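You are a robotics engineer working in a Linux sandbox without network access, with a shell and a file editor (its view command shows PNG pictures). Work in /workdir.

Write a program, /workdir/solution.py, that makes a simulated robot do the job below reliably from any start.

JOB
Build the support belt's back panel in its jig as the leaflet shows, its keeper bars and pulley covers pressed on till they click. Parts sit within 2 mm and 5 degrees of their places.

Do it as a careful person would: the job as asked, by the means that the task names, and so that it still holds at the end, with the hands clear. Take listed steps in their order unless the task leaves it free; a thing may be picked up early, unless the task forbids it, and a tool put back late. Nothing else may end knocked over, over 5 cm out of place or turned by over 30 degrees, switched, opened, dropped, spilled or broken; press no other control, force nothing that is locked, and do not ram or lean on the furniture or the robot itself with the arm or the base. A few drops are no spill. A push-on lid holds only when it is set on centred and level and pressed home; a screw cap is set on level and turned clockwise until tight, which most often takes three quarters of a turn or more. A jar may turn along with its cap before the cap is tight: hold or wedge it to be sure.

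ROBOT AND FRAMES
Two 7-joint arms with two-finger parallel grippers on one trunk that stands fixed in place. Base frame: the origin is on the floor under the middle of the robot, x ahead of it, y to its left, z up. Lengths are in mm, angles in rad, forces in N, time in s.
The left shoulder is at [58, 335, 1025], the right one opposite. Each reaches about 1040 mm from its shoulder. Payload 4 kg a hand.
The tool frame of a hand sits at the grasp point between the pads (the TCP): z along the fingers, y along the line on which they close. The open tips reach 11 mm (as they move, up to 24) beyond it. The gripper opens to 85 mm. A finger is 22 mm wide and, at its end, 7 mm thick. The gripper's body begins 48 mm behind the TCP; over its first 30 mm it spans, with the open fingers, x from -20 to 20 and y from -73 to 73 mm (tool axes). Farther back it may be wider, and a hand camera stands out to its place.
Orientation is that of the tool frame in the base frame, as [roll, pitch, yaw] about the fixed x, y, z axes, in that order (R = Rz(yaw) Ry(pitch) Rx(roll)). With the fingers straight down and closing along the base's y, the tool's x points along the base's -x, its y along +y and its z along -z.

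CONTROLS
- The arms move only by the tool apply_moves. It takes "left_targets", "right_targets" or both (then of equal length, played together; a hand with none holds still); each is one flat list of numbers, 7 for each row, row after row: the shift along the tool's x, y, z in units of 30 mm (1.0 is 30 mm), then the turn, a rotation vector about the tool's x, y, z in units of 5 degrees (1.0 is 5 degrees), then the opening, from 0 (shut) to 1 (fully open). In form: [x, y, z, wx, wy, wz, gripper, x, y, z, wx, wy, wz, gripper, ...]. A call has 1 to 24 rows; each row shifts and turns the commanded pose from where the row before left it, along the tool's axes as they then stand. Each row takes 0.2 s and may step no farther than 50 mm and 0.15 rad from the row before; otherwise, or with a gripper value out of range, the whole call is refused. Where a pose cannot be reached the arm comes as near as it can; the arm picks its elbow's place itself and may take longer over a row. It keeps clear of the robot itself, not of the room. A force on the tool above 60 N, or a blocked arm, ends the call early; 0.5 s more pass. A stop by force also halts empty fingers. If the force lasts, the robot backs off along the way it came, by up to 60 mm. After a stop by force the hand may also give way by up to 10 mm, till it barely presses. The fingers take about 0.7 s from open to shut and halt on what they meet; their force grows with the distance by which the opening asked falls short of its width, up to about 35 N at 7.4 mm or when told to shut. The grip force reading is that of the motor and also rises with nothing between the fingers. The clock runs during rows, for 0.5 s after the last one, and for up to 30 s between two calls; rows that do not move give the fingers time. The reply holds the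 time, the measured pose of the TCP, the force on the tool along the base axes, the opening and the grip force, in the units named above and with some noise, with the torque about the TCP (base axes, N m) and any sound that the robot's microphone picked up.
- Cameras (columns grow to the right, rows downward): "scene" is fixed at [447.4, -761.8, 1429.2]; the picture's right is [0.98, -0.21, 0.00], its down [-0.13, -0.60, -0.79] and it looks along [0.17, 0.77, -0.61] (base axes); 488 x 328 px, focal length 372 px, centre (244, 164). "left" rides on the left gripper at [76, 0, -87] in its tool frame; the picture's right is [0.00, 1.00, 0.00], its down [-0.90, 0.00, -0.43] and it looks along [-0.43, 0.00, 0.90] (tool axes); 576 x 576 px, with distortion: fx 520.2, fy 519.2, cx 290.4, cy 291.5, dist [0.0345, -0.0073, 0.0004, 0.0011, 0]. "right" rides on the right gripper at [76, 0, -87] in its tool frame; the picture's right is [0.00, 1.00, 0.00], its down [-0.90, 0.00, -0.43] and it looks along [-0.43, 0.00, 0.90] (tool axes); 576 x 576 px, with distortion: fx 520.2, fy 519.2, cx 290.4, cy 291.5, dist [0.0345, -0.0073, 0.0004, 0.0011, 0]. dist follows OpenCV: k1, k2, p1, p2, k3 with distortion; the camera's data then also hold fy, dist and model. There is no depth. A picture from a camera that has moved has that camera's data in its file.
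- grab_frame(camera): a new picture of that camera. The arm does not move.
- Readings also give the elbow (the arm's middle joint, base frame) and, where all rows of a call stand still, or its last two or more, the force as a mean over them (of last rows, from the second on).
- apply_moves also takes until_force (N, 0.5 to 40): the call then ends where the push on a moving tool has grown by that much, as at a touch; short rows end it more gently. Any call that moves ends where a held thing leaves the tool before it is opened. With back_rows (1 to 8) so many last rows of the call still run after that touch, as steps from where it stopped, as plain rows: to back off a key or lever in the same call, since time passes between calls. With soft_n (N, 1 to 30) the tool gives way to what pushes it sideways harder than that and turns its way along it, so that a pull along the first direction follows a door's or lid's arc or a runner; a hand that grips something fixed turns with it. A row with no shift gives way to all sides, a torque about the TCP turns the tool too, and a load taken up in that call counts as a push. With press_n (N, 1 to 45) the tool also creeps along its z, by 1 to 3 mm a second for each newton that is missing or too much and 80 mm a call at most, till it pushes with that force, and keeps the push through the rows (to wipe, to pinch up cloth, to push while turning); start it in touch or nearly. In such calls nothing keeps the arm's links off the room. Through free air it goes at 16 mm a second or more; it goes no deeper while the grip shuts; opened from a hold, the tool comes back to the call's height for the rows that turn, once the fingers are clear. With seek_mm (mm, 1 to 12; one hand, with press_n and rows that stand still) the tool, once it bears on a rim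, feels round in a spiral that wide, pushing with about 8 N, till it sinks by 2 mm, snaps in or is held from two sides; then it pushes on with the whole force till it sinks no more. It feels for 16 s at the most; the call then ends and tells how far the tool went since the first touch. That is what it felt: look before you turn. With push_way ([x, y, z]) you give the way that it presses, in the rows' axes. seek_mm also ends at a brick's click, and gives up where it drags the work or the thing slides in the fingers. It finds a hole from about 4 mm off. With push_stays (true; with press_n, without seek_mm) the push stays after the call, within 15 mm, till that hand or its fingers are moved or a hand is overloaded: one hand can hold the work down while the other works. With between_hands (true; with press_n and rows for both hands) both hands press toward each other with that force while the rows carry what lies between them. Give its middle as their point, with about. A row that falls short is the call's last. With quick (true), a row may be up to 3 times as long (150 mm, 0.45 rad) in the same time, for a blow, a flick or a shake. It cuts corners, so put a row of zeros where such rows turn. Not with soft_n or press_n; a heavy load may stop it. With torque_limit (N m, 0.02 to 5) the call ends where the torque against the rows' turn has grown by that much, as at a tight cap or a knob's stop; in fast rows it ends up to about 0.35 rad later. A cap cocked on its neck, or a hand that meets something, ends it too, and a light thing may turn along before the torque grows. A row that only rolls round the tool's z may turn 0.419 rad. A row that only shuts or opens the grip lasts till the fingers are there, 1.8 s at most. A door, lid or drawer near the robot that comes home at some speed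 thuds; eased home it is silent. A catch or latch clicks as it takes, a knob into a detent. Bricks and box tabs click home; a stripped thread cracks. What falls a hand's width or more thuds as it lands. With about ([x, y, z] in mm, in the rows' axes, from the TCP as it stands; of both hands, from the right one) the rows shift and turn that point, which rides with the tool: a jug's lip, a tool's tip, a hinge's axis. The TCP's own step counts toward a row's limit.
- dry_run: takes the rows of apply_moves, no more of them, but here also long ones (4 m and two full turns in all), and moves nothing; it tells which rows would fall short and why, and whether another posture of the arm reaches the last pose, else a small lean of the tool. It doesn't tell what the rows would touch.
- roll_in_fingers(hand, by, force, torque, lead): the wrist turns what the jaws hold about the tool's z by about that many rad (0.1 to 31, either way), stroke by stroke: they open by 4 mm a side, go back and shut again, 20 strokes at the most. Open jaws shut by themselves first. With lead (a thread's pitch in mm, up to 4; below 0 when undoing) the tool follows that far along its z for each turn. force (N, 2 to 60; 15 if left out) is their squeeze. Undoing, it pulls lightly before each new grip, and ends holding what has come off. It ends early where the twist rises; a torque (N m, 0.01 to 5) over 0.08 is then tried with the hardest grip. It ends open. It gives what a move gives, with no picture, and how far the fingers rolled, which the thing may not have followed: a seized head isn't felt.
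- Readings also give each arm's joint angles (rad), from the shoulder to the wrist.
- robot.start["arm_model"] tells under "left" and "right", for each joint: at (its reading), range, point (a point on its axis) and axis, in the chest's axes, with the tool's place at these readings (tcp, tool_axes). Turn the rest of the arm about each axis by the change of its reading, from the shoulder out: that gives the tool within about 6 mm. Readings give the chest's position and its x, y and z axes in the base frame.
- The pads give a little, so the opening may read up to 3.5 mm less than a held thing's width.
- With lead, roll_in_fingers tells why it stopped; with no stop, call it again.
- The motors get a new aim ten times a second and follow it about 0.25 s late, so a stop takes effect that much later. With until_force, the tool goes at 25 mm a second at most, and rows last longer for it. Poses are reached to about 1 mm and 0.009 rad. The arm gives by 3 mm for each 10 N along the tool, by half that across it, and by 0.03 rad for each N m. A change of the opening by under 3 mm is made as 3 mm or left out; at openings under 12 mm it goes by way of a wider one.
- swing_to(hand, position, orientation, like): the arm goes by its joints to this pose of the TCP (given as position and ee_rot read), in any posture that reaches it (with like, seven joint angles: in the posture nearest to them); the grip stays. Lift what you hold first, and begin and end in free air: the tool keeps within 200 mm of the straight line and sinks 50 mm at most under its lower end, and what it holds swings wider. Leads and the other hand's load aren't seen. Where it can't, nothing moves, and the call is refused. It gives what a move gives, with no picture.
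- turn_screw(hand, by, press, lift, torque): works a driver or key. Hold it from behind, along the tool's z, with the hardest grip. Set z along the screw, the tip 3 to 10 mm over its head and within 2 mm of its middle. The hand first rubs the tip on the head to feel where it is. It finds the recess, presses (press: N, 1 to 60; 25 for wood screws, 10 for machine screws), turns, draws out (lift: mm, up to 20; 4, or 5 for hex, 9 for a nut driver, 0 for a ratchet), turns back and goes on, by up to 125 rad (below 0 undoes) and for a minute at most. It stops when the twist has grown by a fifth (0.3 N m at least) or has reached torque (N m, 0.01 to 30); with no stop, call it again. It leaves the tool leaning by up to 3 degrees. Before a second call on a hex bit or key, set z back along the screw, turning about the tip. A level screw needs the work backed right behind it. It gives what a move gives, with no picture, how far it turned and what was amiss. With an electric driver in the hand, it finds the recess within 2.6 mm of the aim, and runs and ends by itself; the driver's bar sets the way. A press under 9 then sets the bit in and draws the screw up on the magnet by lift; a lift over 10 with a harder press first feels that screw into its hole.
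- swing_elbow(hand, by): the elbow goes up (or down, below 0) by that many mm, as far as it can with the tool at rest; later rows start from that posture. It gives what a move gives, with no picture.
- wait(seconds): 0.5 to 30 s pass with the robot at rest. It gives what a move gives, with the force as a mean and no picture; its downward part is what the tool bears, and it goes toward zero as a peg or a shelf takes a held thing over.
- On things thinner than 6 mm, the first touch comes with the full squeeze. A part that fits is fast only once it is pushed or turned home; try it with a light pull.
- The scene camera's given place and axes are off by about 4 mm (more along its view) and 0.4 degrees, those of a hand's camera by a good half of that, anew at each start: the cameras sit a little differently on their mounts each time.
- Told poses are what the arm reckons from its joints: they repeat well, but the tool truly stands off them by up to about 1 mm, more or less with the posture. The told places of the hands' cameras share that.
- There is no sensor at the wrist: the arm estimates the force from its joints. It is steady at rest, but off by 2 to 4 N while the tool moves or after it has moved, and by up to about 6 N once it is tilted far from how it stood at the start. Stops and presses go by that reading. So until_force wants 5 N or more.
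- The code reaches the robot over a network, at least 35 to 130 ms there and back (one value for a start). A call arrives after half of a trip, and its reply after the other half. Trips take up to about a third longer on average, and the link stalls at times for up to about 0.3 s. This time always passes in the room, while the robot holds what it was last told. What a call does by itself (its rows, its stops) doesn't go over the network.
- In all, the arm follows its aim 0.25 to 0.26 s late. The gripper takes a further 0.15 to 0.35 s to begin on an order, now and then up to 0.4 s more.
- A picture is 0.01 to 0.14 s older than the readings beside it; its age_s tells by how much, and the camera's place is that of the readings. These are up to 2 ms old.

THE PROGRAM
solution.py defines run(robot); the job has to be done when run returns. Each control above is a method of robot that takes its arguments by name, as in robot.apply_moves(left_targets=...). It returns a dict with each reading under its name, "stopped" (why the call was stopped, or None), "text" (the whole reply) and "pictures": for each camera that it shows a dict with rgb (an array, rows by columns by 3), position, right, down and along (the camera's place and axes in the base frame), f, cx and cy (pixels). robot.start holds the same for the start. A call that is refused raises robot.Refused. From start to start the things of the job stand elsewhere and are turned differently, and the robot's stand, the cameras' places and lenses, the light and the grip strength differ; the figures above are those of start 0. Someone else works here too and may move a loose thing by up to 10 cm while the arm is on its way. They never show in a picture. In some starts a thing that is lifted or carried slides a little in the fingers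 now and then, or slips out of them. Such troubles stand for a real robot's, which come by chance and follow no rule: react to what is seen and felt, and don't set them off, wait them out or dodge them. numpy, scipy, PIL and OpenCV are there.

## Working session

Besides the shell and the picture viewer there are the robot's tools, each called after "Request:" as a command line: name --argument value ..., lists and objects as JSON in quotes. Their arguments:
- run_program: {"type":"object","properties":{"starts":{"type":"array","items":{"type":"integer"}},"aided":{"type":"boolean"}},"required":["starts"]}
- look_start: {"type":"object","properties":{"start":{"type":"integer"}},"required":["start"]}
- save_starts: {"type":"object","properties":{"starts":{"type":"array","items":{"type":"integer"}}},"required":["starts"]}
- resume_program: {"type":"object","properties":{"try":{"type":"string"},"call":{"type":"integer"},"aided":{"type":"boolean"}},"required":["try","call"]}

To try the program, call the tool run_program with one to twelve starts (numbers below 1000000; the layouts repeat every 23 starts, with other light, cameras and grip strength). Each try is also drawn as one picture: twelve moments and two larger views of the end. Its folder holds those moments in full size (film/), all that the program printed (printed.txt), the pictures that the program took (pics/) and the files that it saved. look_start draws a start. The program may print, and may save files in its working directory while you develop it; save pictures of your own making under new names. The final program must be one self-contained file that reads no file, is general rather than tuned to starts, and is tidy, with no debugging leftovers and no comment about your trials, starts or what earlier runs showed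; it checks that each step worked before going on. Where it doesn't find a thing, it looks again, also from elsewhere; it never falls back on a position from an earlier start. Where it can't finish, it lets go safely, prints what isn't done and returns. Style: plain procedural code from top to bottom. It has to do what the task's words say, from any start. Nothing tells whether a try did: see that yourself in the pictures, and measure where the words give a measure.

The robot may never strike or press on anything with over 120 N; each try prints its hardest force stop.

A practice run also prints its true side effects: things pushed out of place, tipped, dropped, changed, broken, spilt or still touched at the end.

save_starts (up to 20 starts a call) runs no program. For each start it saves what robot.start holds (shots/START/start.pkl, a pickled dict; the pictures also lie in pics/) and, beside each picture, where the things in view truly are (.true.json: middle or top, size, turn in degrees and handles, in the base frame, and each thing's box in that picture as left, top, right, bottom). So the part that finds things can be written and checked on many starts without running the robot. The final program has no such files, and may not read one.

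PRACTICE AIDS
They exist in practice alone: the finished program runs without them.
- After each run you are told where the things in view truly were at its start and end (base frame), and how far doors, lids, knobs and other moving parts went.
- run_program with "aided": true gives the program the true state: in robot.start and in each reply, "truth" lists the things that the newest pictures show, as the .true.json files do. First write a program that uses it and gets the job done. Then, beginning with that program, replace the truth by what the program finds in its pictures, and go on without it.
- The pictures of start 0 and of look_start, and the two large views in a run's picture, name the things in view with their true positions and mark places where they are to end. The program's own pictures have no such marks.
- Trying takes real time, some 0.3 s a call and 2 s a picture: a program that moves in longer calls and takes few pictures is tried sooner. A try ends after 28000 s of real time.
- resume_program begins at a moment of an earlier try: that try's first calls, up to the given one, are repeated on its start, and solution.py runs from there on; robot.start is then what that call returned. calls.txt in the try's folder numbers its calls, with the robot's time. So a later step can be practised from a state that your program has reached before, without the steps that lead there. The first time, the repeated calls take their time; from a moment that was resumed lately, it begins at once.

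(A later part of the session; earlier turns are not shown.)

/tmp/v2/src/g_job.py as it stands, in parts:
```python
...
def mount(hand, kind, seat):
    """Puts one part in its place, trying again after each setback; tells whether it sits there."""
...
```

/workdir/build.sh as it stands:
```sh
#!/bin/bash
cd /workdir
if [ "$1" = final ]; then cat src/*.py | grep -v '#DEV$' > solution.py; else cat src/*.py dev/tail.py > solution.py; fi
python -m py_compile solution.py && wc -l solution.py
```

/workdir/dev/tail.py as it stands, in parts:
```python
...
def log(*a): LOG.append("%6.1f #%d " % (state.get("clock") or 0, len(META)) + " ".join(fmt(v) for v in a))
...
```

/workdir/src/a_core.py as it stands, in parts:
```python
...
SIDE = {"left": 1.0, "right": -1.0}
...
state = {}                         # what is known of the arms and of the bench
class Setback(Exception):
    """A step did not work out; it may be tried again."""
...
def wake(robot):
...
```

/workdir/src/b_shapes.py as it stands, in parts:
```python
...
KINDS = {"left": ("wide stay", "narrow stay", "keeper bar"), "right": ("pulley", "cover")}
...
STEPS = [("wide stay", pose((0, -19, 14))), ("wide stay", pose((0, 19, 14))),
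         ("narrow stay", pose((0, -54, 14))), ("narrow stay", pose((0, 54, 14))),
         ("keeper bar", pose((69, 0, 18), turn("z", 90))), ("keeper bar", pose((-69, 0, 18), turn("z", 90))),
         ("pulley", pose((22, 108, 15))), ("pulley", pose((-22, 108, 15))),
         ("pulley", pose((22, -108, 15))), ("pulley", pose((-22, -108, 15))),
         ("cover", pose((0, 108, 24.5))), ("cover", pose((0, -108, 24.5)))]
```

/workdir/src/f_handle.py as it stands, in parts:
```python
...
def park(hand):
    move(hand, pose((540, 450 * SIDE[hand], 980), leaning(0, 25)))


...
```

```bash
cd /workdir && cat src/e_plan.py src/g_job.py
```

```text
# ---------------------------------------------------------------- planning grips

MAP_CORNER = np.array([380.0, -700.0])
MAP_SIZE = (720, 1400)             # cells of 1 mm
CARRY = 50.0                       # the height over the table at which parts are carried


def height_map(hand, but=None):
    """How high the bench is at each place: table, board, jig, what is mounted, loose things, leaflet."""
    arm = state[hand]
    heights = np.full(MAP_SIZE, arm["table"], np.float32)
    placed = [("jig", arm["jig"])] + [(kind, arm["jig"] @ seat) for kind, seat in state["done"]]
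    placed += [(thing["kind"], thing["pose"]) for thing in arm["things"] if thing is not but]
    if "board" in arm:
        placed.append((BOARD[hand], arm["board"]))
    bodies = [apply(frame, body) for kind, frame in placed for body in bodies_of(kind)]
    x, y, z = arm["jig"][:3, 3]
    bodies += [box_corners((x + 112 + back, 1100), (y - 290, y + 290), (z + 2.2 * back + 10,)) for back in range(0, 130, 5)]
    for body in sorted(bodies, key=lambda corners: corners[:, 2].max()):
        hull = cv2.convexHull(np.round(8 * (body[:, :2] - MAP_CORNER)[:, ::-1]).astype(np.int32))
        cv2.fillConvexPoly(heights, hull, float(body[:, 2].max()), shift=3)
    return cv2.dilate(heights, np.ones((3, 3), np.uint8))


def heights_at(heights, points):
    cells = np.clip(np.round(points[..., :2] - MAP_CORNER).astype(int), 0, np.array(MAP_SIZE) - 1)
    return heights[cells[..., 0], cells[..., 1]]


def clearance(heights, points):
    return np.min(points[:, 2] - heights_at(heights, points))


@functools.lru_cache(maxsize=None)
def hand_points(*gaps):
    """Points on the outside of the hand in the tool frame, with the fingers at each of the gaps."""
    points = [(x, y, z) for x, y, z in box_corners((-20, 0, 20), (-68, -45, 45, 68), (-55,))]
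    points += [(x, y, z) for x, y, z in box_corners((-45, 0, 45), (-45, 0, 45), (-110, -300))]
    points += [(x, y, z) for x, y, z in box_corners((60, 100), (-25, 25), (-72,))]
    for gap in gaps:
        tip, half = finger_length(gap), gap / 2
        finger = [(x, half + out, tip) for x in np.linspace(-11, 11, 9) for out in (0, 3.5, PAD_THICKNESS)]
        finger += [(x, half + out, tip - up) for x in (-11, 11) for out in (0, PAD_THICKNESS) for up in range(4, 38, 4)]
        finger += [(x * wide, half + out, tip - up) for x in (-1, 0, 1)
                   for wide, out, up in ((7, 12, 8), (8, 14, 14), (10, 17, 24), (14, 24, 42))]
        points += finger + [(x, -y, z) for x, y, z in finger]
    return np.array(points, float)


def hand_fits(hand, heights, tool, gaps, room=1.0):
    """Whether the hand can stand there, and above there, without touching anything."""
    return (clearance(heights, apply(tool, hand_points(*gaps))) > room
            and reachable(hand, tool) and reachable(hand, shifted(tool, 30 * UP)))


def grip_pose(kind, heading, lean, roll, offset, top, depth, width):
    """A tool pose on a part that lies along x: the pads reach `depth` below its top at `offset`.

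    A bar is taken with the pads' low corners; a round pulley needs their middle.
    """
    axes = turn("z", heading) @ turn("x", roll) @ leaning(0, lean)
    tip = finger_length(width)
    touch = axes @ ((-2.5 if kind == "pulley" else -7) * np.clip(lean / 20, -1, 1), 0, tip)
    lowest = min((axes @ (x, 0, tip))[2] for x in (-PAD_HALF_WIDTH, PAD_HALF_WIDTH))
    aside = turn("z", heading) @ (offset, np.tan(np.radians(roll)) * depth / 2, 0)
    return pose((aside[0] - touch[0], aside[1] - touch[1], top - depth - lowest), axes)


def seat_ways(hand, kind, seat, held, heights):
    """The cheapest way to bring a part so held onto its seat: its cost and its pose in the jig's frame."""
    length, width, height = SIZE[kind]
    front = apply(inverse(state[hand]["mount"]) @ held, (np.sign(held[0, 0]) * length / 2, 0, height / 2))
    if abs(front[1] / front[2]) > 0.5:
        return np.inf, None
    best = np.inf, None
    for roll in (0, 2, 4, 6, 8, 10, 12, 14) if kind == "keeper bar" else (0,):
        for heading in range(0, 360, 15) if kind == "pulley" else (0, 180):
            for sign in (1, -1) if roll else (1,):
                lift = width / 2 * np.sin(np.radians(roll))
                way = seat @ pose((0, 0, lift), turn("z", heading) @ turn("x", sign * roll))
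                tool = state[hand]["jig"] @ way @ inverse(held)
                if hand_fits(hand, heights, tool, (width, width + 6), 0.3):
                    cost = roll / 2.5 + abs(wrapped(bearing(tool[:3, 0]) - outward(hand, tool[:3, 3]))) / 200
                    best = min(best, (cost, way), key=lambda entry: entry[0])
        if best[1] is not None:
            break
    return best


def grip_choices(kind, on_side):
    """The grips that may be tried on a part, as cost, lean, offset, depth, roll and room per side."""
    length, width, height = SIZE[kind]
    reach = 0 if kind == "pulley" or on_side else 16 if kind in STAYS else length / 2 - 8
    offsets = np.arange(-(reach // 8), reach // 8 + 1) * 8
    deepest = min(width - 2, 12) if on_side else 8 if kind in STAYS else height - 1.5
    leans = np.arange(-30, 51, 5)
    choices = [(abs(lean - 27) / 12 + abs(offset) / (length / 6) + less / 1.5 + abs(roll) / 4 + (6 - room) / 2,
                lean, offset, deepest - less, roll, room)
               for lean in leans for offset in offsets for less in (0, 1.5, 3)
               for roll in (0, 4, -4, 8, -8, 13, -13, 18, -18, 24, -24, 30, -30, 36, -36) for room in (6, 4, 2.5)]
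    return sorted(choices)


def plan_grip(hand, part, seat):
    """The best grip on a part. One that cannot serve for mounting it serves to lay it down elsewhere."""
    kind, frame = part["kind"], part["pose"]
    _, width, height = SIZE[kind]
    heights = height_map(hand, but=part)
    on_side = tilt(frame) > 60
    if on_side:
        up = np.sign(frame[2, 1])
        pinch, height, width = (arch(0) - STRIP / 2, width, STRIP) if kind in STAYS else (height / 2, width, height)
        frame = frame @ pose((0, -up * height / 2, pinch), turn("x", -90 * up))
    seat_costs, best = {}, {"cost": np.inf}
    for cost, lean, offset, depth, roll, room in grip_choices(kind, on_side):
        if cost >= best["cost"]:
            break
        top = arch(offset) + 0.5 if kind in STAYS and not on_side else height
        for heading in range(0, 360, 15) if kind == "pulley" else (0, 180):
            grip = grip_pose(kind, heading, lean, roll, offset, top, depth, width)
            tool = frame @ grip
            gap = round(width * np.cos(np.radians(roll)) + depth * abs(np.sin(np.radians(roll))) + 2 * room)
            if tool[2, 2] > -0.55 or not hand_fits(hand, heights, tool, (width, gap)):
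                continue
            if not hand_fits(hand, heights, shifted(tool, 8 * way_out(tool)), (gap,)):
                continue
            if (lean, offset, depth) not in seat_costs:
                square = inverse(grip_pose(kind, 0, lean, 0, offset, top, depth, width))
                seat_costs[lean, offset, depth] = seat_ways(hand, kind, seat, square, heights)[0] if lean >= 15 else np.inf
            mounting = np.inf if on_side or abs(roll) > 4 else seat_costs[lean, offset, depth]
            twist = abs(wrapped(bearing(tool[:3, 0]) - outward(hand, tool[:3, 3])))
            total = cost + min(mounting, 9.0) + twist / 200 + abs(tool[2, 1]) * 2
            if total < best["cost"]:
                best = {"cost": total, "tool": tool, "gap": gap, "width": width, "direct": mounting <= 9.0}
    return best if "tool" in best else None


def way_out(tool):
    """The most upward direction along the pads."""
    return unit(UP - tool[2, 1] * tool[:3, 1])


def free_places(hand, kind, heights):
    """Level places on the hand's side, among the jig and the board, with room for a part and the fingers."""
    arm = state[hand]
    length, width, _ = SIZE[kind]
    known = [apply(arm["jig"], bodies_of("jig")[0])]
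    known += [apply(arm["board"], bodies_of(BOARD[hand])[0])] if "board" in arm else []
    low, high = np.vstack(known).min(axis=0)[:2], np.vstack(known).max(axis=0)[:2]
    spots = np.array(list(itertools.product(np.arange(low[0], arm["jig"][0, 3], 8), np.arange(low[1], high[1], 8))))
    spots = spots[SIDE[hand] * (spots[:, 1] - arm["jig"][1, 3]) > 0]
    around = box_corners(np.linspace(-length / 2 - 4, length / 2 + 4, 24), np.linspace(-width / 2 - 14, width / 2 + 14, 9), (0,))
    places = []
    for heading in range(0, 180, 30):
        points = spots[:, None] + (around @ turn("z", heading).T)[:, :2]
        levels = heights_at(heights, points)
        free = np.all((points > low) & (points < high), axis=(1, 2)) & (np.ptp(levels, axis=1) < 0.5) & (levels[:, 0] < arm["table"] + 9)
        places += [pose((*spot, level), turn("z", heading)) for spot, level in zip(spots[free], levels[free, 0])]
    return places


def plan_rest(hand):
    """A tool pose that lays the held part as flat as it can on a free, level place within easy reach."""
    arm = state[hand]
    kind, held, width = arm["held"]["kind"], arm["held"]["pose"], arm["held"]["width"]
    heights = height_map(hand)
    corners = np.vstack(bodies_of(kind))
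    here = (arm["tool"] @ held)[:2, 3]
    places = sorted(free_places(hand, kind, heights), key=lambda place: np.linalg.norm(place[:2, 3] - here) + abs(place[0, 3] - 630))
    for most, slant in itertools.product((2, 9), (0, 10, 20, 30, 36, 42)):
        for place, flip, sign in itertools.product(places[::len(places) // 150 + 1], (0, 180), (1, -1) if slant else (1,)):
            frame = place @ pose(rotation=turn("z", flip) @ turn("x", sign * slant))
            tool = shifted(frame @ inverse(held), (place[2, 3] + 0.8 - apply(frame, corners)[:, 2].min()) * UP)
            if tool[2, 2] < -0.55 and reachable(hand, tool, 20):
                drop = max(1.0 - clearance(heights, apply(tool, hand_points(width, width + 10))), 0)
                if drop < most + slant / 8:
                    return shifted(tool, drop * UP)
    raise Setback(f"there is no free place to lay a {kind} down")


def fingertip_pose(hand, point):
    """The tool pose at which the lowest edge of the shut fingers is at the point."""
    for lean in range(15, 50, 5):
        axes = leaning(outward(hand, point), lean)
        tool = pose(point - axes @ (-PAD_HALF_WIDTH, 0, finger_length(0)), axes)
        if reachable(hand, tool, 25):
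            break
    return tool


# ---------------------------------------------------------------- the work

def find_and_plan(hand, kind, seat, first_look):
    """Searches for a loose part of a kind, from one place after another; returns it and a grip on it."""
    arm = state[hand]
    asides = [(-30, 305), (-30, 120), (110, 330), (-160, 330), (-30, 480), (-160, 100), (-30, -80)]
    places = [arm["jig"][:3, 3] + (x, y * SIDE[hand], 8) for x, y in asides]
    for place in ([] if first_look is None else [np.r_[first_look[:2], places[0][2]]]) + places:
        parts = [thing for thing in survey(hand, place) if thing["kind"] == kind]
        log("survey", place, [(t["kind"], t["pose"][:3, 3].round(), round(t["score"], 2)) for t in arm["things"]])  #DEV
        if first_look is None:
            parts.sort(key=lambda part: (part["score"] < 0.62, tilt(part["pose"]) > 60, part["pose"][0, 3]))
        else:
            parts.sort(key=lambda part: np.linalg.norm(part["pose"][:2, 3] - first_look[:2]))
        for part in parts:
            if not inspect(hand, part):
                log("not confirmed", part["pose"][:3, 3])  #DEV
                continue
            grip = plan_grip(hand, part, seat)
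            log("part", part["pose"][:3, 3], bearing(part["pose"][:3, 0]), tilt(part["pose"]), grip and (grip["cost"], grip["direct"], grip["gap"], (inverse(part["pose"]) @ grip["tool"])[:3, 2:].T.ravel()))  #DEV
            if grip:
                return part, grip
    raise Setback(f"no {kind} was found that can be gripped")


def recover(hand):
    """After a setback: lays down what is still held, and lifts the hand clear."""
    arm = state[hand]
    if arm["held"] and abs(arm["gap"] - arm["held"]["width"]) < min(4, 0.7 * arm["held"]["width"]):
        rise(hand)
        try:
            return lay_down(hand)
        except Setback:
            move(hand, shifted(arm["aim"], -80 * UP), step=3, until_force=6)
    place = arm["tool"][:3, 3]
    let_go(hand)
    return place


def mount(hand, kind, seat):
    """Puts one part in its place, trying again after each setback; tells whether it sits there."""
    first_look = None
    for _ in range(9):
        try:
            part, grip = find_and_plan(hand, kind, seat, first_look)
            take(hand, part, grip)
            state["clicked"] = False
            if not (grip["direct"] and insert(hand, seat)):
                first_look = lay_down(hand)
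                continue
            let_go(hand)
            first_look = apply(state[hand]["jig"], seat[:3, 3])
            if kind in CLICKS:
                press_home(hand, kind, seat)
            if is_seated(hand, kind, seat) and (state["clicked"] or kind not in CLICKS):
                return True
            print(f"The {kind} does not sit right; taking it again.")
        except Setback as setback:
            print(f"Trying again: {setback}.")
            log("SETBACK", setback)  #DEV
            first_look = recover(hand)
    return False


def run(robot):
    wake(robot)
    for hand in SIDE:
        park(hand)
    for hand in ("right", "left"):
        calibrate(hand)
        if hand == "right":
            park(hand)
    working = "left"
    for kind, seat in STEPS:
        hand = "left" if kind in KINDS["left"] else "right"
        if hand != working:
            park(working)
            working = hand
            refind_jig(hand)
        log("=====", kind, seat[:3, 3])  #DEV
        if not mount(hand, kind, seat):
            break
        state["done"].append((kind, seat))
    park(working)
    missing = [kind for kind, _ in STEPS[len(state["done"]):]]
    print("Not mounted: " + ", ".join(missing) + "." if missing else "The back panel is built.")
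```

```bash
cd /workdir && cat src/f_handle.py dev/tail.py
```

```text
# ---------------------------------------------------------------- handling parts

def park(hand):
    move(hand, pose((540, 450 * SIDE[hand], 980), leaning(0, 25)))


def rise(hand, to=CARRY + 30):
    """Lifts the TCP straight up to a height over the table."""
    arm = state[hand]
    for _ in range(3):
        if arm["tool"][2, 3] < arm["table"] + to - 3:
            move(hand, shifted(arm["aim"], UP * (arm["table"] + to - arm["aim"][2, 3])), step=15)


def press_down(hand, force, rows):
    """Pushes down with so many newtons; the way leans toward the shoulder, as the arm gives outward."""
    arm = state[hand]
    way = -UP - 0.25 * turn("z", outward(hand, arm["aim"][:3, 3]))[:, 0]
    return move(hand, rest=rows, press_n=force, push_way=[float(v) for v in unit(way) @ arm["aim"][:3, :3]])


def feel_height(hand, point):
    """The height at which the shut fingers touch what lies at about that point."""
    arm = state[hand]
    tool = fingertip_pose(hand, point)
    move(hand, shifted(tool, 35 * UP), gap=0)
    move(hand, shifted(tool, 6 * UP), step=15)
    touch = move(hand, shifted(tool, -7 * UP), step=1.5, rest=0, until_force=6)
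    log("touch", apply(arm["tool"], (-PAD_HALF_WIDTH, 0, finger_length(0)))[2] - point[2], arm["force"])  #DEV
    if touch["stopped"]:
        press_down(hand, 8, 3)
        follow_readings(hand, 1.0)
    height = apply(arm["tool"], (-PAD_HALF_WIDTH, 0, finger_length(0)))[2]
    log("pressed", height - point[2], height - 14, arm["force"])  #DEV
    rise(hand)
    if not touch["stopped"]:
        raise Setback("the shell was not felt where it was seen")
    return height


def calibrate(hand):
    """Finds the jig and feels its height; several views of it tell how the camera sits on the hand."""
    arm, side = state[hand], SIDE[hand]
    arm["mount_error"] = np.eye(4)
    move(hand, gap=FULL_GAP)
    jig, view = find_jig(hand, BENCH_MIDDLE, BENCH_MIDDLE[2] + np.arange(-45, 46, 15))
    views, ahead = [view], outward(hand, jig[:3, 3])
    for aside, distance, heading, lean in (((0, 0), 300, 0, 25), ((0, 50), 230, -55, 28), ((0, 0), 260, 0, 50),
                                           ((0, 50), 230, 55, 28), ((-30, 50), 230, 0, 12)):
        target = jig[:3, 3] + (aside[0], side * aside[1], 13)
        move(hand, viewpoint(hand, target, distance, ahead + side * heading, lean))
        views.append(look(hand))
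    jig, support = fit(SHAPE["jig"], jig, views, (10, 10, 20, LEVEL, LEVEL, 3), (14, 10, 7, 5, 4, 3, 2, 2), calibrate=True)
    log("calibrate", hand, jig[:3, 3], support, twist_of(arm["mount_error"]))  #DEV
    if support < 0.72:
        raise Setback("the views of the jig did not agree")
    arm["table"] = jig[2, 3]
    arm["table"] = jig[2, 3] = feel_height(hand, apply(jig, (0, side * 30, 14))) - 14
    arm["jig"] = fit(SHAPE["jig"], jig, views, (2, 2, 0.1, LEVEL, LEVEL, 1), (5, 4, 3, 2, 2), calibrate=True)[0]
    log("calibrate", hand, arm["jig"][:3, 3], twist_of(arm["mount_error"]))  #DEV


def squared(kind, held):
    """A part's pose in the tool frame once the pads have turned it square to them and centred it."""
    centre = middle(kind, held)
    if kind == "pulley":
        held = held @ pose(rotation=turn("z", bearing(held[1, :2]) - 90))
    axes = spin(swing(held[:3, 1], np.array([0, np.sign(held[1, 1]), 0]))) @ held[:3, :3]
    return pose(centre * (1, 0, 1) - axes[:, 2] * SIZE[kind][2] / 2, axes)


def check_hold(hand):
    arm = state[hand]
    if arm["gap"] < arm["held"]["width"] - min(3.5, arm["held"]["width"] * 0.7):
        raise Setback(f"the {arm['held']['kind']} is not between the fingers")


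def take(hand, part, grip):
    """Grips a part, after a last look that it still lies as it did, and lifts it."""
    arm, kind = state[hand], part["kind"]
    out = 8 * way_out(grip["tool"])
    move(hand, shifted(grip["tool"], out + 25 * UP), gap=grip["gap"])
    frame, support = fit(shape_of(kind, part["pose"]), part["pose"], [look(hand)], (1.5, 1.5, 0.3, 0.5, 0.3, 1), (12, 8, 5, 3))
    change = twist_of(inverse(part["pose"]) @ frame)
    log("hover", change[:3], np.degrees(change[3:]), support)  #DEV
    if support < 0.4 or np.linalg.norm(change[:3]) > 3.5:
        raise Setback(f"the {kind} no longer lies where it did")
    nudge = (frame[:3, 3] - part["pose"][:3, 3]) * (1, 1, 0)
    frame, tool = shifted(part["pose"], nudge), shifted(grip["tool"], nudge)
    move(hand, shifted(tool, out + 6 * UP), step=15, rest=0)
    move(hand, shifted(tool, out), tool, step=3, until_force=7)
    if arm["tool"][2, 3] > tool[2, 3] + 2.5:
        raise Setback(f"the fingers met something beside the {kind}")
    move(hand, gap=0, rest=3)
    held = inverse(arm["tool"]) @ frame
    arm["held"] = {"kind": kind, "width": grip["width"], "pose": squared(kind, held) if grip["direct"] else held}
    arm["things"] = [thing for thing in arm["things"] if thing is not part]
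    log("gripped", arm["gap"], arm["tool"][:3, 3] - tool[:3, 3], arm["force"])  #DEV
    check_hold(hand)
    if arm["gap"] > grip["width"] + 5:
        raise Setback(f"the fingers hold something other than the {kind}")
    move(hand, shifted(arm["aim"], UP * (arm["table"] + CARRY - frame[2, 3])), step=10)
    check_hold(hand)


def carry(hand, goal):
    """Carries the held part to a tool pose, turning it and crossing over well short of the leaflet."""
    arm = state[hand]
    bend = [shifted(end, (min(arm["jig"][0, 3] - 20 - end[0, 3], 0), 0, 0)) for end in (arm["aim"], goal)]
    move(hand, *bend, goal, step=25)
    check_hold(hand)
    if np.linalg.norm(arm["tool"][:3, 3] - goal[:3, 3]) > 3:
        move(hand, goal, step=25)
        check_hold(hand)


def let_go(hand, room=6.0):
    """Opens the fingers a little and draws them up and away."""
    arm = state[hand]
    move(hand, gap=max(arm["gap"], 6) + room, rest=3)
    arm["held"] = None
    move(hand, shifted(arm["aim"], 9 * way_out(arm["aim"])), step=5, rest=0)
    rise(hand)


def lay_down(hand):
    """Lays the held part on a free place, from where it can be gripped better; returns that place."""
    arm = state[hand]
    tool = plan_rest(hand)
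    place = (tool @ arm["held"]["pose"])[:3, 3]
    log("lay down", place, tilt(tool @ arm["held"]["pose"]))  #DEV
    carry(hand, shifted(tool, UP * (arm["table"] + CARRY - place[2])))
    move(hand, shifted(tool, 14 * UP), step=15, rest=0)
    move(hand, tool, step=2.5, until_force=6)
    let_go(hand, 9.0)
    return place


def see_held(view):
    """Measures how the part sits in the fingers; tells whether it shows.

    One view tells height and slope only roughly, so these are changed only where the part has plainly slid.
    """
    held = state[view["hand"]]["held"]
    kind, guess = held["kind"], view["tool"] @ held["pose"]
    starts = [guess @ pose((slide, 0, sink), turn("y", slope))
              for slide, sink, slope in itertools.product((0, 4, -4, 9, -9), (0, -3), (0, 7, -7))]
    frame, support = max((fit(SHAPE[kind], start, [view], (3, 0.8, 2, 2, 5, 0.5)) for start in starts), key=lambda entry: entry[1])
    change = inverse(guess) @ frame
    slid = kind != "pulley" and (abs(change[2, 3]) > 2 or abs(change[2, 0]) * SIZE[kind][0] > 8)
    if not slid:
        frame = fit(SHAPE[kind], guess @ pose((*change[:2, 3], 0)), [view], (2, 0.8, 0.05, LEVEL, LEVEL, 0.4), (4, 3, 2))[0]
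    log("held", twist_of(inverse(guess) @ frame)[:3], np.degrees(twist_of(inverse(guess) @ frame)[3:]), support, "loose z %.1f pitch %.1f" % (change[2, 3], -np.degrees(change[2, 0])), "SLID" * bool(slid))  #DEV
    if support > 0.5:
        held["pose"] = inverse(view["tool"]) @ frame
    return support > 0.5


def aim_at_seat(hand, seat, spread):
    """Looks at the held part and the shell together; returns the tool pose that seats it, or None."""
    arm = state[hand]
    view = look(hand)
    if not see_held(view):
        return None
    before = arm["jig"]  #DEV
    if shell_in([view], spread) is None:
        refind_jig(hand)
        raise Setback("the jig has been moved")
    log("shell", arm["jig"][:3, 3], bearing(arm["jig"][:3, 0]), arm["jig"][:3, 3] - before[:3, 3])  #DEV
    return seating_pose(hand, seat)


def seating_pose(hand, seat):
    arm = state[hand]
    way = seat_ways(hand, arm["held"]["kind"], seat, arm["held"]["pose"], height_map(hand))[1]
    return None if way is None else arm["jig"] @ way @ inverse(arm["held"]["pose"])


def insert(hand, seat):
    """Brings the held part into its slot or onto its posts or pins; False if this grip will not do."""
    arm = state[hand]
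    kind = arm["held"]["kind"]
    entry = ENTRY[kind] - seat[2, 3]
    tool = seating_pose(hand, seat)
    if tool is None:
        return False
    carry(hand, shifted(tool, (CARRY - seat[2, 3]) * UP))
    tool = aim_at_seat(hand, seat, 2.5)
    for attempt in range(8):
        if tool is None:
            break
        move(hand, shifted(tool, (entry + 3) * UP), step=6, until_force=8)
        check_hold(hand)
        tool = aim_at_seat(hand, seat, 1.0)
        if tool is None:
            break
        aside = min(attempt // 2, 2) * 0.35 * turn("z", 137 * attempt)[:, 0]
        move(hand, shifted(tool, aside + (entry + 1.5) * UP), shifted(tool, aside - 0.5 * UP), step=1.5, until_force=6)
        check_hold(hand)
        short = arm["tool"][2, 3] - tool[2, 3]
        log("insert", kind, attempt, "short %.1f" % short, (arm["tool"] - tool)[:2, 3], arm["force"])  #DEV
        if short < (1.2 if kind in STAYS else entry - 3.5):
            return True
    rise(hand)
    return False


def press_home(hand, kind, seat):
    """Presses on a keeper bar or a cover with the shut fingers until it clicks."""
    arm = state[hand]
    length, _, height = SIZE[kind]
    for along, force in ((0, 22), (0, 34), (0, 45), (0.36, 45), (-0.36, 45), (0, 45)):
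        if state["clicked"]:
            break
        tool = fingertip_pose(hand, apply(arm["jig"] @ seat, (along * length if kind != "cover" else along * 30, 0, height)))
        if np.linalg.norm(tool[:3, 3] - arm["aim"][:3, 3]) > 6:
            rise(hand, 75)
            move(hand, shifted(tool, 22 * UP), gap=0)
            move(hand, shifted(tool, 9 * UP), step=15, rest=0)
            move(hand, shifted(tool, -2 * UP), step=2, rest=0, until_force=6)
        log("press from %.1f" % (arm["tool"][2, 3] - tool[2, 3]), state["clicked"])  #DEV
        if not state["clicked"]:
            press_down(hand, force, 6)
            follow_readings(hand, 1.0)
        log("pressed", along, force, arm["tool"][:3, 3] - tool[:3, 3], arm["force"], state["clicked"])  #DEV
    rise(hand)


def misfit(hand, kind, seat):
    """How far a part is seen to be from its seat: sideways, in height and at its ends; None if not there."""
    arm = state[hand]
    views = two_views(hand, kind, arm["jig"] @ seat)
    if shell_in(views) is None:
        refind_jig(hand)
        views = two_views(hand, kind, arm["jig"] @ seat)
        shell_in(views)
    place = arm["jig"] @ seat
    frame, support = fit(SHAPE[kind], place, views, (2, 2, 3, 5, 3, 2))
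    length, width, height = SIZE[kind]
    corners = box_corners((-length / 2, length / 2), (-width / 2, width / 2), (height,))
    if kind == "pulley":
        frame = frame @ pose(rotation=turn("z", bearing(place[:3, 0]) - bearing(frame[:3, 0])))
    errors = apply(inverse(place) @ frame, corners) - corners
    log("misfit", kind, errors.mean(axis=0), np.abs(errors).max(axis=0), support)  #DEV
    return errors if support > 0.5 else None


def is_seated(hand, kind, seat):
    errors = misfit(hand, kind, seat)
    return errors is not None and np.abs(errors[:, :2].mean(axis=0)).max() < 1.8 and errors[:, 2].max() < 2.4


# DEV ONLY
import pickle, traceback
np.set_printoptions(precision=2, suppress=True, linewidth=250)
LOG, META = [], []
def fmt(a):
    if isinstance(a, (float, np.floating)): return "%.2f" % a
    if isinstance(a, (list, tuple)): return "(" + " ".join(fmt(v) for v in a) + ")"
    return str(a)
def log(*a): LOG.append("%6.1f #%d " % (state.get("clock") or 0, len(META)) + " ".join(fmt(v) for v in a))
_make_view = make_view
def make_view(hand, picture):
    p = dict(picture); p["png"] = cv2.imencode(".png", p.pop("rgb"))[1]
    a = state[hand]
    META.append(dict(hand=hand, pic=p, tool=a["tool"], gap=a["gap"], held=a["held"] and dict(a["held"]), jig=a.get("jig"), table=a.get("table"),
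                     mount=a["mount"], mount_error=a["mount_error"], done=len(state["done"]), things=[dict(t) for t in a["things"]], board=a.get("board")))
    return _make_view(hand, picture)
_run = run
def run(robot):
    try: _run(robot)
    except Exception: LOG.append(traceback.format_exc()); print(traceback.format_exc()[-400:])
    open("log.txt", "w").write("\n".join(LOG) + "\n")
    pickle.dump(META, open("meta.pkl", "wb"))
```

```bash
cd /workdir && cat > lg2.sh <<'EOF'
#!/bin/bash
# lg2.sh RUN... : only what went amiss
for r in "$@"; do
echo "## $r"
python - "$r" <<'PY'
import sys,re
lines=open('/workdir/runs/%s/log.txt'%sys.argv[1]).read().splitlines()
out=[];cur=None
for l in lines:
    m=re.match(r'\s*([\d.]+) #(\d+) (.*)',l)
    if not m: out.append('\n'+l[:160]); continue
    t,n,s=m.groups()
    if s.startswith('====='): out.append('\n%s#%s %s:'%(t.split('.')[0],n,s[6:].split('[')[0].strip()))
    elif s.startswith('part'): 
        q=re.match(r'part \[(.*?)\] (\S+) (\S+) (.*)',s); out.append(' P(t%.0f %s)'%(float(q.group(3)),'none' if q.group(4)=='None' else 'dir' if 'True' in q.group(4) else 'stage'))
    elif s.startswith('insert'): out.append(' i'+re.search(r'short (\S+)',s).group(1))
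    elif s.startswith('SETBACK'): out.append(' [#%s %s]'%(n,s[8:]))
    elif s.startswith('not confirmed'): out.append(' NC#%s'%n)
    elif s.startswith('lay down'): out.append(' lay#%s'%n)
    elif s.startswith('misfit'):
        v=re.findall(r'\[(.*?)\]',s); a=[float(x) for x in v[0].split()]; b=[float(x) for x in v[1].split()]
        out.append(' M(%.1f %.1f %.1f|%.1f s%s)'%(a[0],a[1],a[2],b[2],s.split()[-1]))
    elif 'SLID' in s: out.append(' SLID#%s'%n)
    elif 'heard' in s: out.append(' <'+s.split('heard')[1].strip(': ')[:22]+'>')
    elif s.startswith('pressed') and ('True' in s or 'False' in s): out.append(' p'+s.split()[2])
    elif s.startswith('survey'): out.append(' s')
print(''.join(out).strip(), '| end', lines[-1][:7])
PY
done
EOF
chmod +x lg2.sh && ./lg2.sh 015_start0; ls runs
```

```text
## 015_start0
71#12 wide stay: s P(t0 dir) i1.9 i0.1 M(0.6 -0.3 -0.3|0.4 s0.95)
109#21 wide stay: s P(t0 dir) i0.5 M(0.2 -0.1 -0.2|0.8 s0.93)
145#29 narrow stay: s P(t0 dir) i0.3 M(0.4 -0.2 0.4|0.7 s0.95)
181#37 narrow stay: s P(t0 dir) i-0.2 M(0.4 -0.3 0.1|0.9 s0.95)
214#45 keeper bar: s P(t0 dir) i2.8 <snap> p22 M(0.4 -0.1 1.5|1.7 s0.83)
263#53 keeper bar: s P(t0 dir) i1.8 p22 <snap> p34 M(0.6 0.1 0.8|1.2 s0.85)
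321#62 pulley: s P(t0 dir) i15.1 i14.5 i15.8 i14.2 i0.1 M(0.5 0.2 0.5|0.7 s0.78)
367#74 pulley: s P(t0 dir) i-0.2 M(0.5 0.3 1.6|2.0 s0.77)
400#82 pulley: s P(t0 dir) i-0.4 M(0.6 -0.0 0.7|0.8 s0.74)
431#90 pulley: s P(t35 dir) i0.4 M(0.2 -0.1 1.0|1.1 s0.76)
464#98 cover: s P(t0 dir) i1.5 <snap> p22 M(0.1 0.2 1.5|2.0 s0.79)
503#106 cover: s P(t0 dir) i1.3 <snap> p22 M(0.1 0.0 1.2|1.8 s0.81) | end  544.1 
002_start1
004_start0
005_start0
006_start0
007_start47
007_start60
008_start46
008_start48
008_start49
008_start50
008_start51
008_start52
008_start53
008_start54
008_start55
008_start56
008_start57
009_start58
009_start59
009_start61
009_start62
009_start63
009_start64
009_start65
009_start66
009_start67
009_start68
010_start0
011_start0
012_start0
013_start0
014_start0
014_start7
014_start9
015_start0
```

```bash
cd /workdir && python - <<'EOF'
import re
p='src/g_job.py'; s=open(p).read()
i=s.index('def run(robot):')
s=s[:i]+'''def persist(step, hand):
    """Runs a step in which a hand gets its bearings, again after a setback."""
    for _ in range(3):
        try:
            return step(hand)
        except Setback as setback:
            print(f"Trying again: {setback}.")
            log("SETBACK", setback)  #DEV
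    raise Setback(f"the {hand} hand could not get its bearings")


def build():
    """Works through the leaflet's steps in their order."""
    for hand in SIDE:
        park(hand)
    persist(calibrate, "right")
    park("right")
    persist(calibrate, "left")
    working = "left"
    for kind, seat in STEPS:
        hand = "left" if kind in KINDS["left"] else "right"
        if hand != working:
            park(working)
            working = hand
            persist(refind_jig, hand)
        log("=====", kind, seat[:3, 3])  #DEV
        if not mount(hand, kind, seat):
            raise Setback(f"a {kind} could not be mounted")
        state["done"].append((kind, seat))


def run(robot):
    wake(robot)
    try:
        build()
    except (Setback, robot.Refused) as reason:
        print(f"Stopping: {reason}.")
    for hand in SIDE:
        park(hand)
    missing = [kind for kind, _ in STEPS[len(state["done"]):]]
    print("Not mounted: " + ", ".join(missing) + "." if missing else "The back panel is built.")
'''
open(p,'w').write(s)
p='src/f_handle.py'; s=open(p).read()
s=s.replace("errors[:, 2].max() < 2.4","errors[:, 2].max() < 2.8")
open(p,'w').write(s)
EOF
./build.sh
```

```text
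1361 solution.py
```

Request:
run_program --starts '[1,2,3,4]'

```text
start 1: the program ran to its end; ended at 1015 s after 579 calls; force stops 0; side effects: none; picture: runs/016_start1/film.png
truly, at the start (base frame, mm): wide stay middle [658.0, 386.0, 755.0], turned -81.0 degrees; wide stay middle [676.0, 280.0, 755.0], turned -81.0 degrees; narrow stay middle [667.0, 333.0, 755.0], turned -81.0 degrees; narrow stay middle [684.0, 229.0, 755.0], turned -81.0 degrees; lace pulley middle [746.0, -244.0, 752.0], turned -23.0 degrees; lace pulley middle [633.0, -245.0, 752.0], turned 118.0 degrees; lace pulley middle [665.0, -301.0, 752.0], turned 42.0 degrees; lace pulley middle [609.0, -167.0, 750.0], turned 98.0 degrees; keeper bar middle [791.0, 355.0, 752.0], turned -100.0 degrees; pulley cover middle [765.0, -197.0, 752.0], turned -100.0 degrees; keeper bar middle [868.0, 398.0, 752.0], turned 87.0 degrees; pulley cover middle [719.0, -320.0, 752.0], turned -2.0 degrees; pulley board middle [736.0, -287.0, 744.0], turned -99.0 degrees; back shell middle [770.0, 5.0, 760.0], turned -90.0 degrees; stay board middle [725.0, 316.0, 744.0], turned -81.0 degrees; panel jig middle [770.0, 5.0, 748.0], turned -90.0 degrees
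truly, at the end (base frame, mm): wide stay middle [770.0, -14.0, 761.0], turned -90.0 degrees; wide stay middle [672.0, 320.0, 757.0], turned 43.0 degrees; narrow stay middle [667.0, 334.0, 755.0], turned -81.0 degrees; narrow stay middle [684.0, 228.0, 755.0], turned -81.0 degrees; lace pulley middle [746.0, -244.0, 752.0], turned -23.0 degrees; lace pulley middle [633.0, -245.0, 752.0], turned 118.0 degrees; lace pulley middle [665.0, -301.0, 752.0], turned 42.0 degrees; lace pulley middle [609.0, -167.0, 750.0], turned 98.0 degrees; keeper bar middle [791.0, 355.0, 752.0], turned -100.0 degrees; pulley cover middle [765.0, -197.0, 752.0], turned -100.0 degrees; keeper bar middle [868.0, 398.0, 752.0], turned 87.0 degrees; pulley cover middle [719.0, -320.0, 752.0], turned -2.0 degrees; stay board middle [725.0, 316.0, 744.0], turned -81.0 degrees; pulley board middle [736.0, -287.0, 744.0], turned -99.0 degrees
Trying again: the wide stay no longer lies where it did.
Trying again: the wide stay is not between the fingers.
Trying again: no wide stay was found that can be gripped.
Trying again: no wide stay was found that can be gripped.
Trying again: no wide stay was found that can be gripped.
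Trying again: no wide stay was found that can be gripped.
Trying again: no wide stay was found that can be gripped.
Trying again: no wide stay was found that can be gripped.
Trying again: no wide stay was found that can be gripped.
Stopping: a wide stay could not be mounted.
Not mounted: wide stay, narrow stay, narrow stay, keeper bar, keeper bar, pulley, pulley, pulley, pulley, cover, cover.

start 2: the program ran to its end; ended at 764 s after 498 calls; force stops 0; side effects: none; picture: runs/016_start2/film.png
truly, at the start (base frame, mm): wide stay middle [605.0, 304.0, 755.0], turned -85.0 degrees; wide stay middle [633.0, 207.0, 755.0], turned -86.0 degrees; narrow stay middle [609.0, 250.0, 755.0], turned -85.0 degrees; narrow stay middle [618.0, 145.0, 755.0], turned -85.0 degrees; lace pulley middle [596.0, -400.0, 752.0], turned -38.0 degrees; lace pulley middle [727.0, -411.0, 752.0], turned 74.0 degrees; lace pulley middle [563.0, -265.0, 748.0], turned 163.0 degrees; lace pulley middle [540.0, -327.0, 751.0], turned 83.0 degrees; keeper bar middle [731.0, 234.0, 752.0], turned -85.0 degrees; pulley cover middle [782.0, -320.0, 752.0], turned -65.0 degrees; keeper bar middle [810.0, 241.0, 752.0], turned -86.0 degrees; pulley cover middle [804.0, -416.0, 752.0], turned -164.0 degrees; pulley board middle [682.0, -379.0, 744.0], turned -91.0 degrees; stay board middle [666.0, 229.0, 744.0], turned -85.0 degrees; back shell middle [720.0, -95.0, 760.0], turned -90.0 degrees; panel jig middle [720.0, -95.0, 748.0], turned -90.0 degrees
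truly, at the end (base frame, mm): wide stay middle [720.0, -114.0, 761.0], turned -90.0 degrees; wide stay middle [719.0, -77.0, 761.0], turned -90.0 degrees; narrow stay middle [720.0, -150.0, 761.0], turned -90.0 degrees; narrow stay middle [719.0, -42.0, 761.0], turned -90.0 degrees; keeper bar middle [788.0, -96.0, 763.0], turned -90.0 degrees; pulley cover middle [719.0, 12.0, 769.0], turned -90.0 degrees; keeper bar middle [650.0, -96.0, 763.0], turned -90.0 degrees; pulley cover middle [719.0, -204.0, 769.0], turned -90.0 degrees; pulley board middle [682.0, -379.0, 744.0], turned -91.0 degrees; stay board middle [666.0, 229.0, 744.0], turned -85.0 degrees
The back panel is built.

start 3: the program ran to its end; ended at 1244 s after 644 calls; force stops 0; side effects: none; picture: runs/016_start3/film.png
truly, at the start (base frame, mm): wide stay middle [631.0, 337.0, 755.0], turned -84.0 degrees; wide stay middle [642.0, 230.0, 755.0], turned -84.0 degrees; narrow stay middle [636.0, 283.0, 755.0], turned -84.0 degrees; narrow stay middle [613.0, 164.0, 755.0], turned -73.0 degrees; lace pulley middle [535.0, -216.0, 744.0], turned -158.0 degrees; lace pulley middle [545.0, -283.0, 750.0], turned 91.0 degrees; lace pulley middle [749.0, -362.0, 752.0], turned 3.0 degrees; lace pulley middle [558.0, -370.0, 752.0], turned 127.0 degrees; keeper bar middle [758.0, 270.0, 752.0], turned -84.0 degrees; pulley cover middle [729.0, -284.0, 752.0], turned 77.0 degrees; keeper bar middle [843.0, 306.0, 752.0], turned -66.0 degrees; pulley cover middle [817.0, -309.0, 752.0], turned -154.0 degrees; stay board middle [694.0, 263.0, 744.0], turned -84.0 degrees; pulley board middle [690.0, -330.0, 744.0], turned -90.0 degrees; back shell middle [720.0, -45.0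, 760.0], turned -90.0 degrees; panel jig middle [720.0, -45.0, 748.0], turned -90.0 degrees
truly, at the end (base frame, mm): wide stay middle [719.0, -64.0, 761.0], turned -90.0 degrees; wide stay middle [719.0, -26.0, 761.0], turned -90.0 degrees; narrow stay middle [718.0, 10.0, 761.0], turned -90.0 degrees; narrow stay middle [718.0, -98.0, 761.0], turned -90.0 degrees; lace pulley middle [545.0, -283.0, 750.0], turned 91.0 degrees; lace pulley middle [749.0, -362.0, 752.0], turned 3.0 degrees; lace pulley middle [558.0, -370.0, 752.0], turned 127.0 degrees; keeper bar middle [788.0, -45.0, 763.0], turned -90.0 degrees; pulley cover middle [729.0, -284.0, 752.0], turned 77.0 degrees; keeper bar middle [614.0, 25.0, 759.0], turned -59.0 degrees; pulley cover middle [817.0, -309.0, 752.0], turned -154.0 degrees; pulley board middle [690.0, -330.0, 744.0], turned -90.0 degrees; stay board middle [694.0, 263.0, 744.0], turned -84.0 degrees
Trying again: the narrow stay no longer lies where it did.
The keeper bar does not sit right; taking it again.
The keeper bar does not sit right; taking it again.
Trying again: the fingers met something beside the keeper bar.
Trying again: the fingers met something beside the keeper bar.
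The keeper bar does not sit right; taking it again.
Stopping: a keeper bar could not be mounted.
Not mounted: keeper bar, pulley, pulley, pulley, pulley, cover, cover.

start 4: the program ran to its end; ended at 1430 s after 528 calls; force stops 0; side effects: none; picture: runs/016_start4/film.png
truly, at the start (base frame, mm): wide stay middle [621.0, 351.0, 755.0], turned -90.0 degrees; wide stay middle [621.0, 243.0, 755.0], turned -90.0 degrees; narrow stay middle [621.0, 297.0, 755.0], turned -90.0 degrees; narrow stay middle [627.0, 209.0, 755.0], turned 86.0 degrees; lace pulley middle [678.0, -322.0, 752.0], turned 22.0 degrees; lace pulley middle [563.0, -312.0, 752.0], turned -34.0 degrees; lace pulley middle [708.0, -232.0, 752.0], turned -68.0 degrees; lace pulley middle [554.0, -382.0, 752.0], turned 67.0 degrees; keeper bar middle [761.0, 284.0, 752.0], turned 79.0 degrees; pulley cover middle [790.0, -280.0, 752.0], turned -143.0 degrees; keeper bar middle [840.0, 342.0, 744.0], turned -90.0 degrees; pulley cover middle [801.0, -378.0, 752.0], turned 87.0 degrees; pulley board middle [692.0, -332.0, 744.0], turned -88.0 degrees; stay board middle [676.0, 271.0, 744.0], turned -90.0 degrees; back shell middle [720.0, -45.0, 760.0], turned -90.0 degrees; panel jig middle [720.0, -45.0, 748.0], turned -90.0 degrees
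truly, at the end (base frame, mm): wide stay middle [724.0, -29.0, 761.0], turned -91.0 degrees; wide stay middle [723.0, -67.0, 761.0], turned -91.0 degrees; narrow stay middle [722.0, -101.0, 761.0], turned -91.0 degrees; narrow stay middle [724.0, 6.0, 761.0], turned 89.0 degrees; lace pulley middle [678.0, -322.0, 752.0], turned 22.0 degrees; lace pulley middle [563.0, -312.0, 752.0], turned -34.0 degrees; lace pulley middle [708.0, -232.0, 752.0], turned -68.0 degrees; lace pulley middle [554.0, -382.0, 752.0], turned 67.0 degrees; keeper bar middle [792.0, -48.0, 763.0], turned -91.0 degrees; pulley cover middle [790.0, -280.0, 752.0], turned -143.0 degrees; keeper bar middle [840.0, 342.0, 744.0], turned -90.0 degrees; pulley cover middle [801.0, -378.0, 752.0], turned 87.0 degrees; pulley board middle [692.0, -332.0, 744.0], turned -88.0 degrees; stay board middle [676.0, 271.0, 744.0], turned -90.0 degrees
Trying again: the keeper bar is not between the fingers.
Trying again: the keeper bar is not between the fingers.
Trying again: no keeper bar was found that can be gripped.
Trying again: no keeper bar was found that can be gripped.
Trying again: no keeper bar was found that can be gripped.
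Trying again: no keeper bar was found that can be gripped.
Trying again: no keeper bar was found that can be gripped.
Trying again: no keeper bar was found that can be gripped.
Trying again: no keeper bar was found that can be gripped.
Trying again: no keeper bar was found that can be gripped.
Trying again: no keeper bar was found that can be gripped.
Stopping: a keeper bar could not be mounted.
Not mounted: keeper bar, pulley, pulley, pulley, pulley, cover, cover.
```

```bash
cd /workdir && ./lg2.sh 016_start1 016_start2 016_start3 016_start4 | cut -c1-420
```

```text
## 016_start1
74#12 wide stay: s P(t0 dir) i-0.1 M(-0.2 0.4 -0.2|0.9 s0.92)
113#20 wide stay: s P(t0 dir) [#24 the wide stay no longer lies where it did] s P(t0 stage) [#28 the wide stay is not between the fingers] s NC#31 NC#33 s NC#36 s NC#39 NC#41 s NC#44 s NC#47 NC#49 s NC#52 s NC#55 NC#57 s NC#60 NC#62 NC#64 [#64 no wide stay was found that can be gripped] s NC#67 NC#69 s NC#72 s NC#75 NC#77 s s NC#81 NC#83 s NC#86 s NC#89 NC#91 s NC#94 NC#96 [#96 no wide stay was found that can be grip
## 016_start2
74#12 wide stay: s P(t0 dir) i-0.1 M(0.1 0.2 0.1|0.6 s0.89)
114#20 wide stay: s P(t0 dir) i-0.5 M(0.0 -0.1 0.2|0.5 s0.88)
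152#28 narrow stay: s P(t0 dir) SLID#33 i3.6 SLID#35 i3.0 i2.7 i2.7 i3.8 i5.4 i3.8 i6.5 lay#41 s P(t0 dir) i0.7 M(0.3 -0.4 0.3|1.1 s0.91)
261#49 narrow stay: s P(t0 dir) SLID#54 i4.4 i1.9 i2.0 i4.1 i1.9 i1.7 i1.7 i1.8 lay#62 s P(t0 dir) SLID#67 i1.6 i4.5 i2.8 i1.6 i2.0 i4.0 i1.8 i1.6 lay#75 s P(t0 dir) i-0.3 M(0.0 0.1 0.7|1.4 s0.91)
425#83 keeper bar: s P(t0 dir) i3.9 p22 <snap> p34 M(0.2 -0.1 1.8|2.1 s0.79)
480#91 keeper bar: s P(t0 dir) i1.6 <snap> p22 M(0.3 -0.1 1.5|1.9 s0.78)
537#100 pulley: s P(t41 dir) i15.2 i0.4 M(0.3 0.0 0.6|0.7 s0.79)
578#109 pulley: s P(t21 dir) i0.3 M(0.5 -0.1 0.6|0.7 s0.78)
613#117 pulley: s P(t0 dir) i-0.8 M(0.2 0.3 0.4|0.5 s0.79)
645#125 pulley: s P(t0 dir) i-0.4 M(0.5 -0.1 0.3|0.4 s0.79)
676#133 cover: s P(t0 dir) i1.6 <snap> p22 M(0.1 0.1 1.4|1.4 s0.81)
717#141 cover: s P(t0 dir) i1.0 <snap> p22 M(0.2 -0.1 1.2|1.3 s0.83) | end  760.4 
## 016_start3
71#12 wide stay: s P(t0 dir) i0.2 M(0.2 -0.5 -0.1|0.7 s0.93)
109#20 wide stay: s P(t0 dir) i2.9 i1.1 M(-0.1 -0.1 -0.1|0.8 s0.94)
150#29 narrow stay: s P(t0 dir) i2.6 SLID#36 i3.7 i3.1 i-1.0 M(-0.4 -0.2 0.5|0.6 s0.95)
197#40 narrow stay: s P(t0 dir) [#44 the narrow stay no longer lies where it did] s P(t0 dir) i0.4 M(0.4 -0.3 0.2|0.9 s0.94)
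252#52 keeper bar: s P(t0 dir) i4.9 i4.8 i4.4 p22 <snap> p34 M(0.2 -0.0 1.7|1.8 s0.84)
314#62 keeper bar: s P(t10 stage) lay#66 s P(t0 dir) i7.1 SLID#73 i8.5 i5.8 i4.4 p22 p34 p45 p45 p45 p45 M(-0.3 3.1 2.8|4.1 s0.10) s P(t8 dir) i13.5 i7.9 i7.1 i11.7 i11.7 i12.2 i16.1 i13.9 lay#90 s P(t0 dir) i9.3 SLID#97 i7.7 i6.8 i4.3 p22 p34 p45 p45 p45 p45 M(0.4 3.5 2.6|3.5 s0.10) s P(t7 dir) i12.6 i15.2 i9.3 i11.3 i12.5 i16.8 i12.2 i14.1 lay#114 s P(t0 dir) i8.9 i7.9 i8.2 i8.2 i8.3 i8.4 i7.8 i8.2 lay#127 s P(t0 d
## 016_start4
72#12 wide stay: s P(t0 dir) i-0.1 M(0.2 -0.5 0.0|0.4 s0.92)
109#20 wide stay: s P(t0 dir) i0.6 M(0.4 0.1 -0.3|0.6 s0.93)
145#28 narrow stay: s P(t0 dir) i2.3 i0.2 M(-0.4 0.1 0.2|0.8 s0.94)
186#37 narrow stay: s P(t0 dir) i0.1 M(-0.2 0.0 0.6|1.6 s0.94)
221#45 keeper bar: s P(t0 dir) [#49 the keeper bar is not between the fingers] s P(t5 dir) [#53 the keeper bar is not between the fingers] s P(t10 dir) i2.3 p22 <snap> p34 M(0.2 -0.1 1.6|2.1 s0.85)
335#61 keeper bar: s P(t0 none) s P(t0 none) s P(t0 none) s s P(t0 none) s s [#76 no keeper bar was found that can be gripped] s s P(t0 none) s P(t0 none) s P(t0 none) s s P(t0 none) s s [#92 no keeper bar was found that can be gripped] s s P(t0 none) s P(t0 none) s P(t0 none) s P(t0 none) s P(t0 none) s s [#110 no keeper bar was found that can be gripped] s s P(t0 none) s P(t0 none) s P(t0 none) s s P(t0 none) s s [
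```

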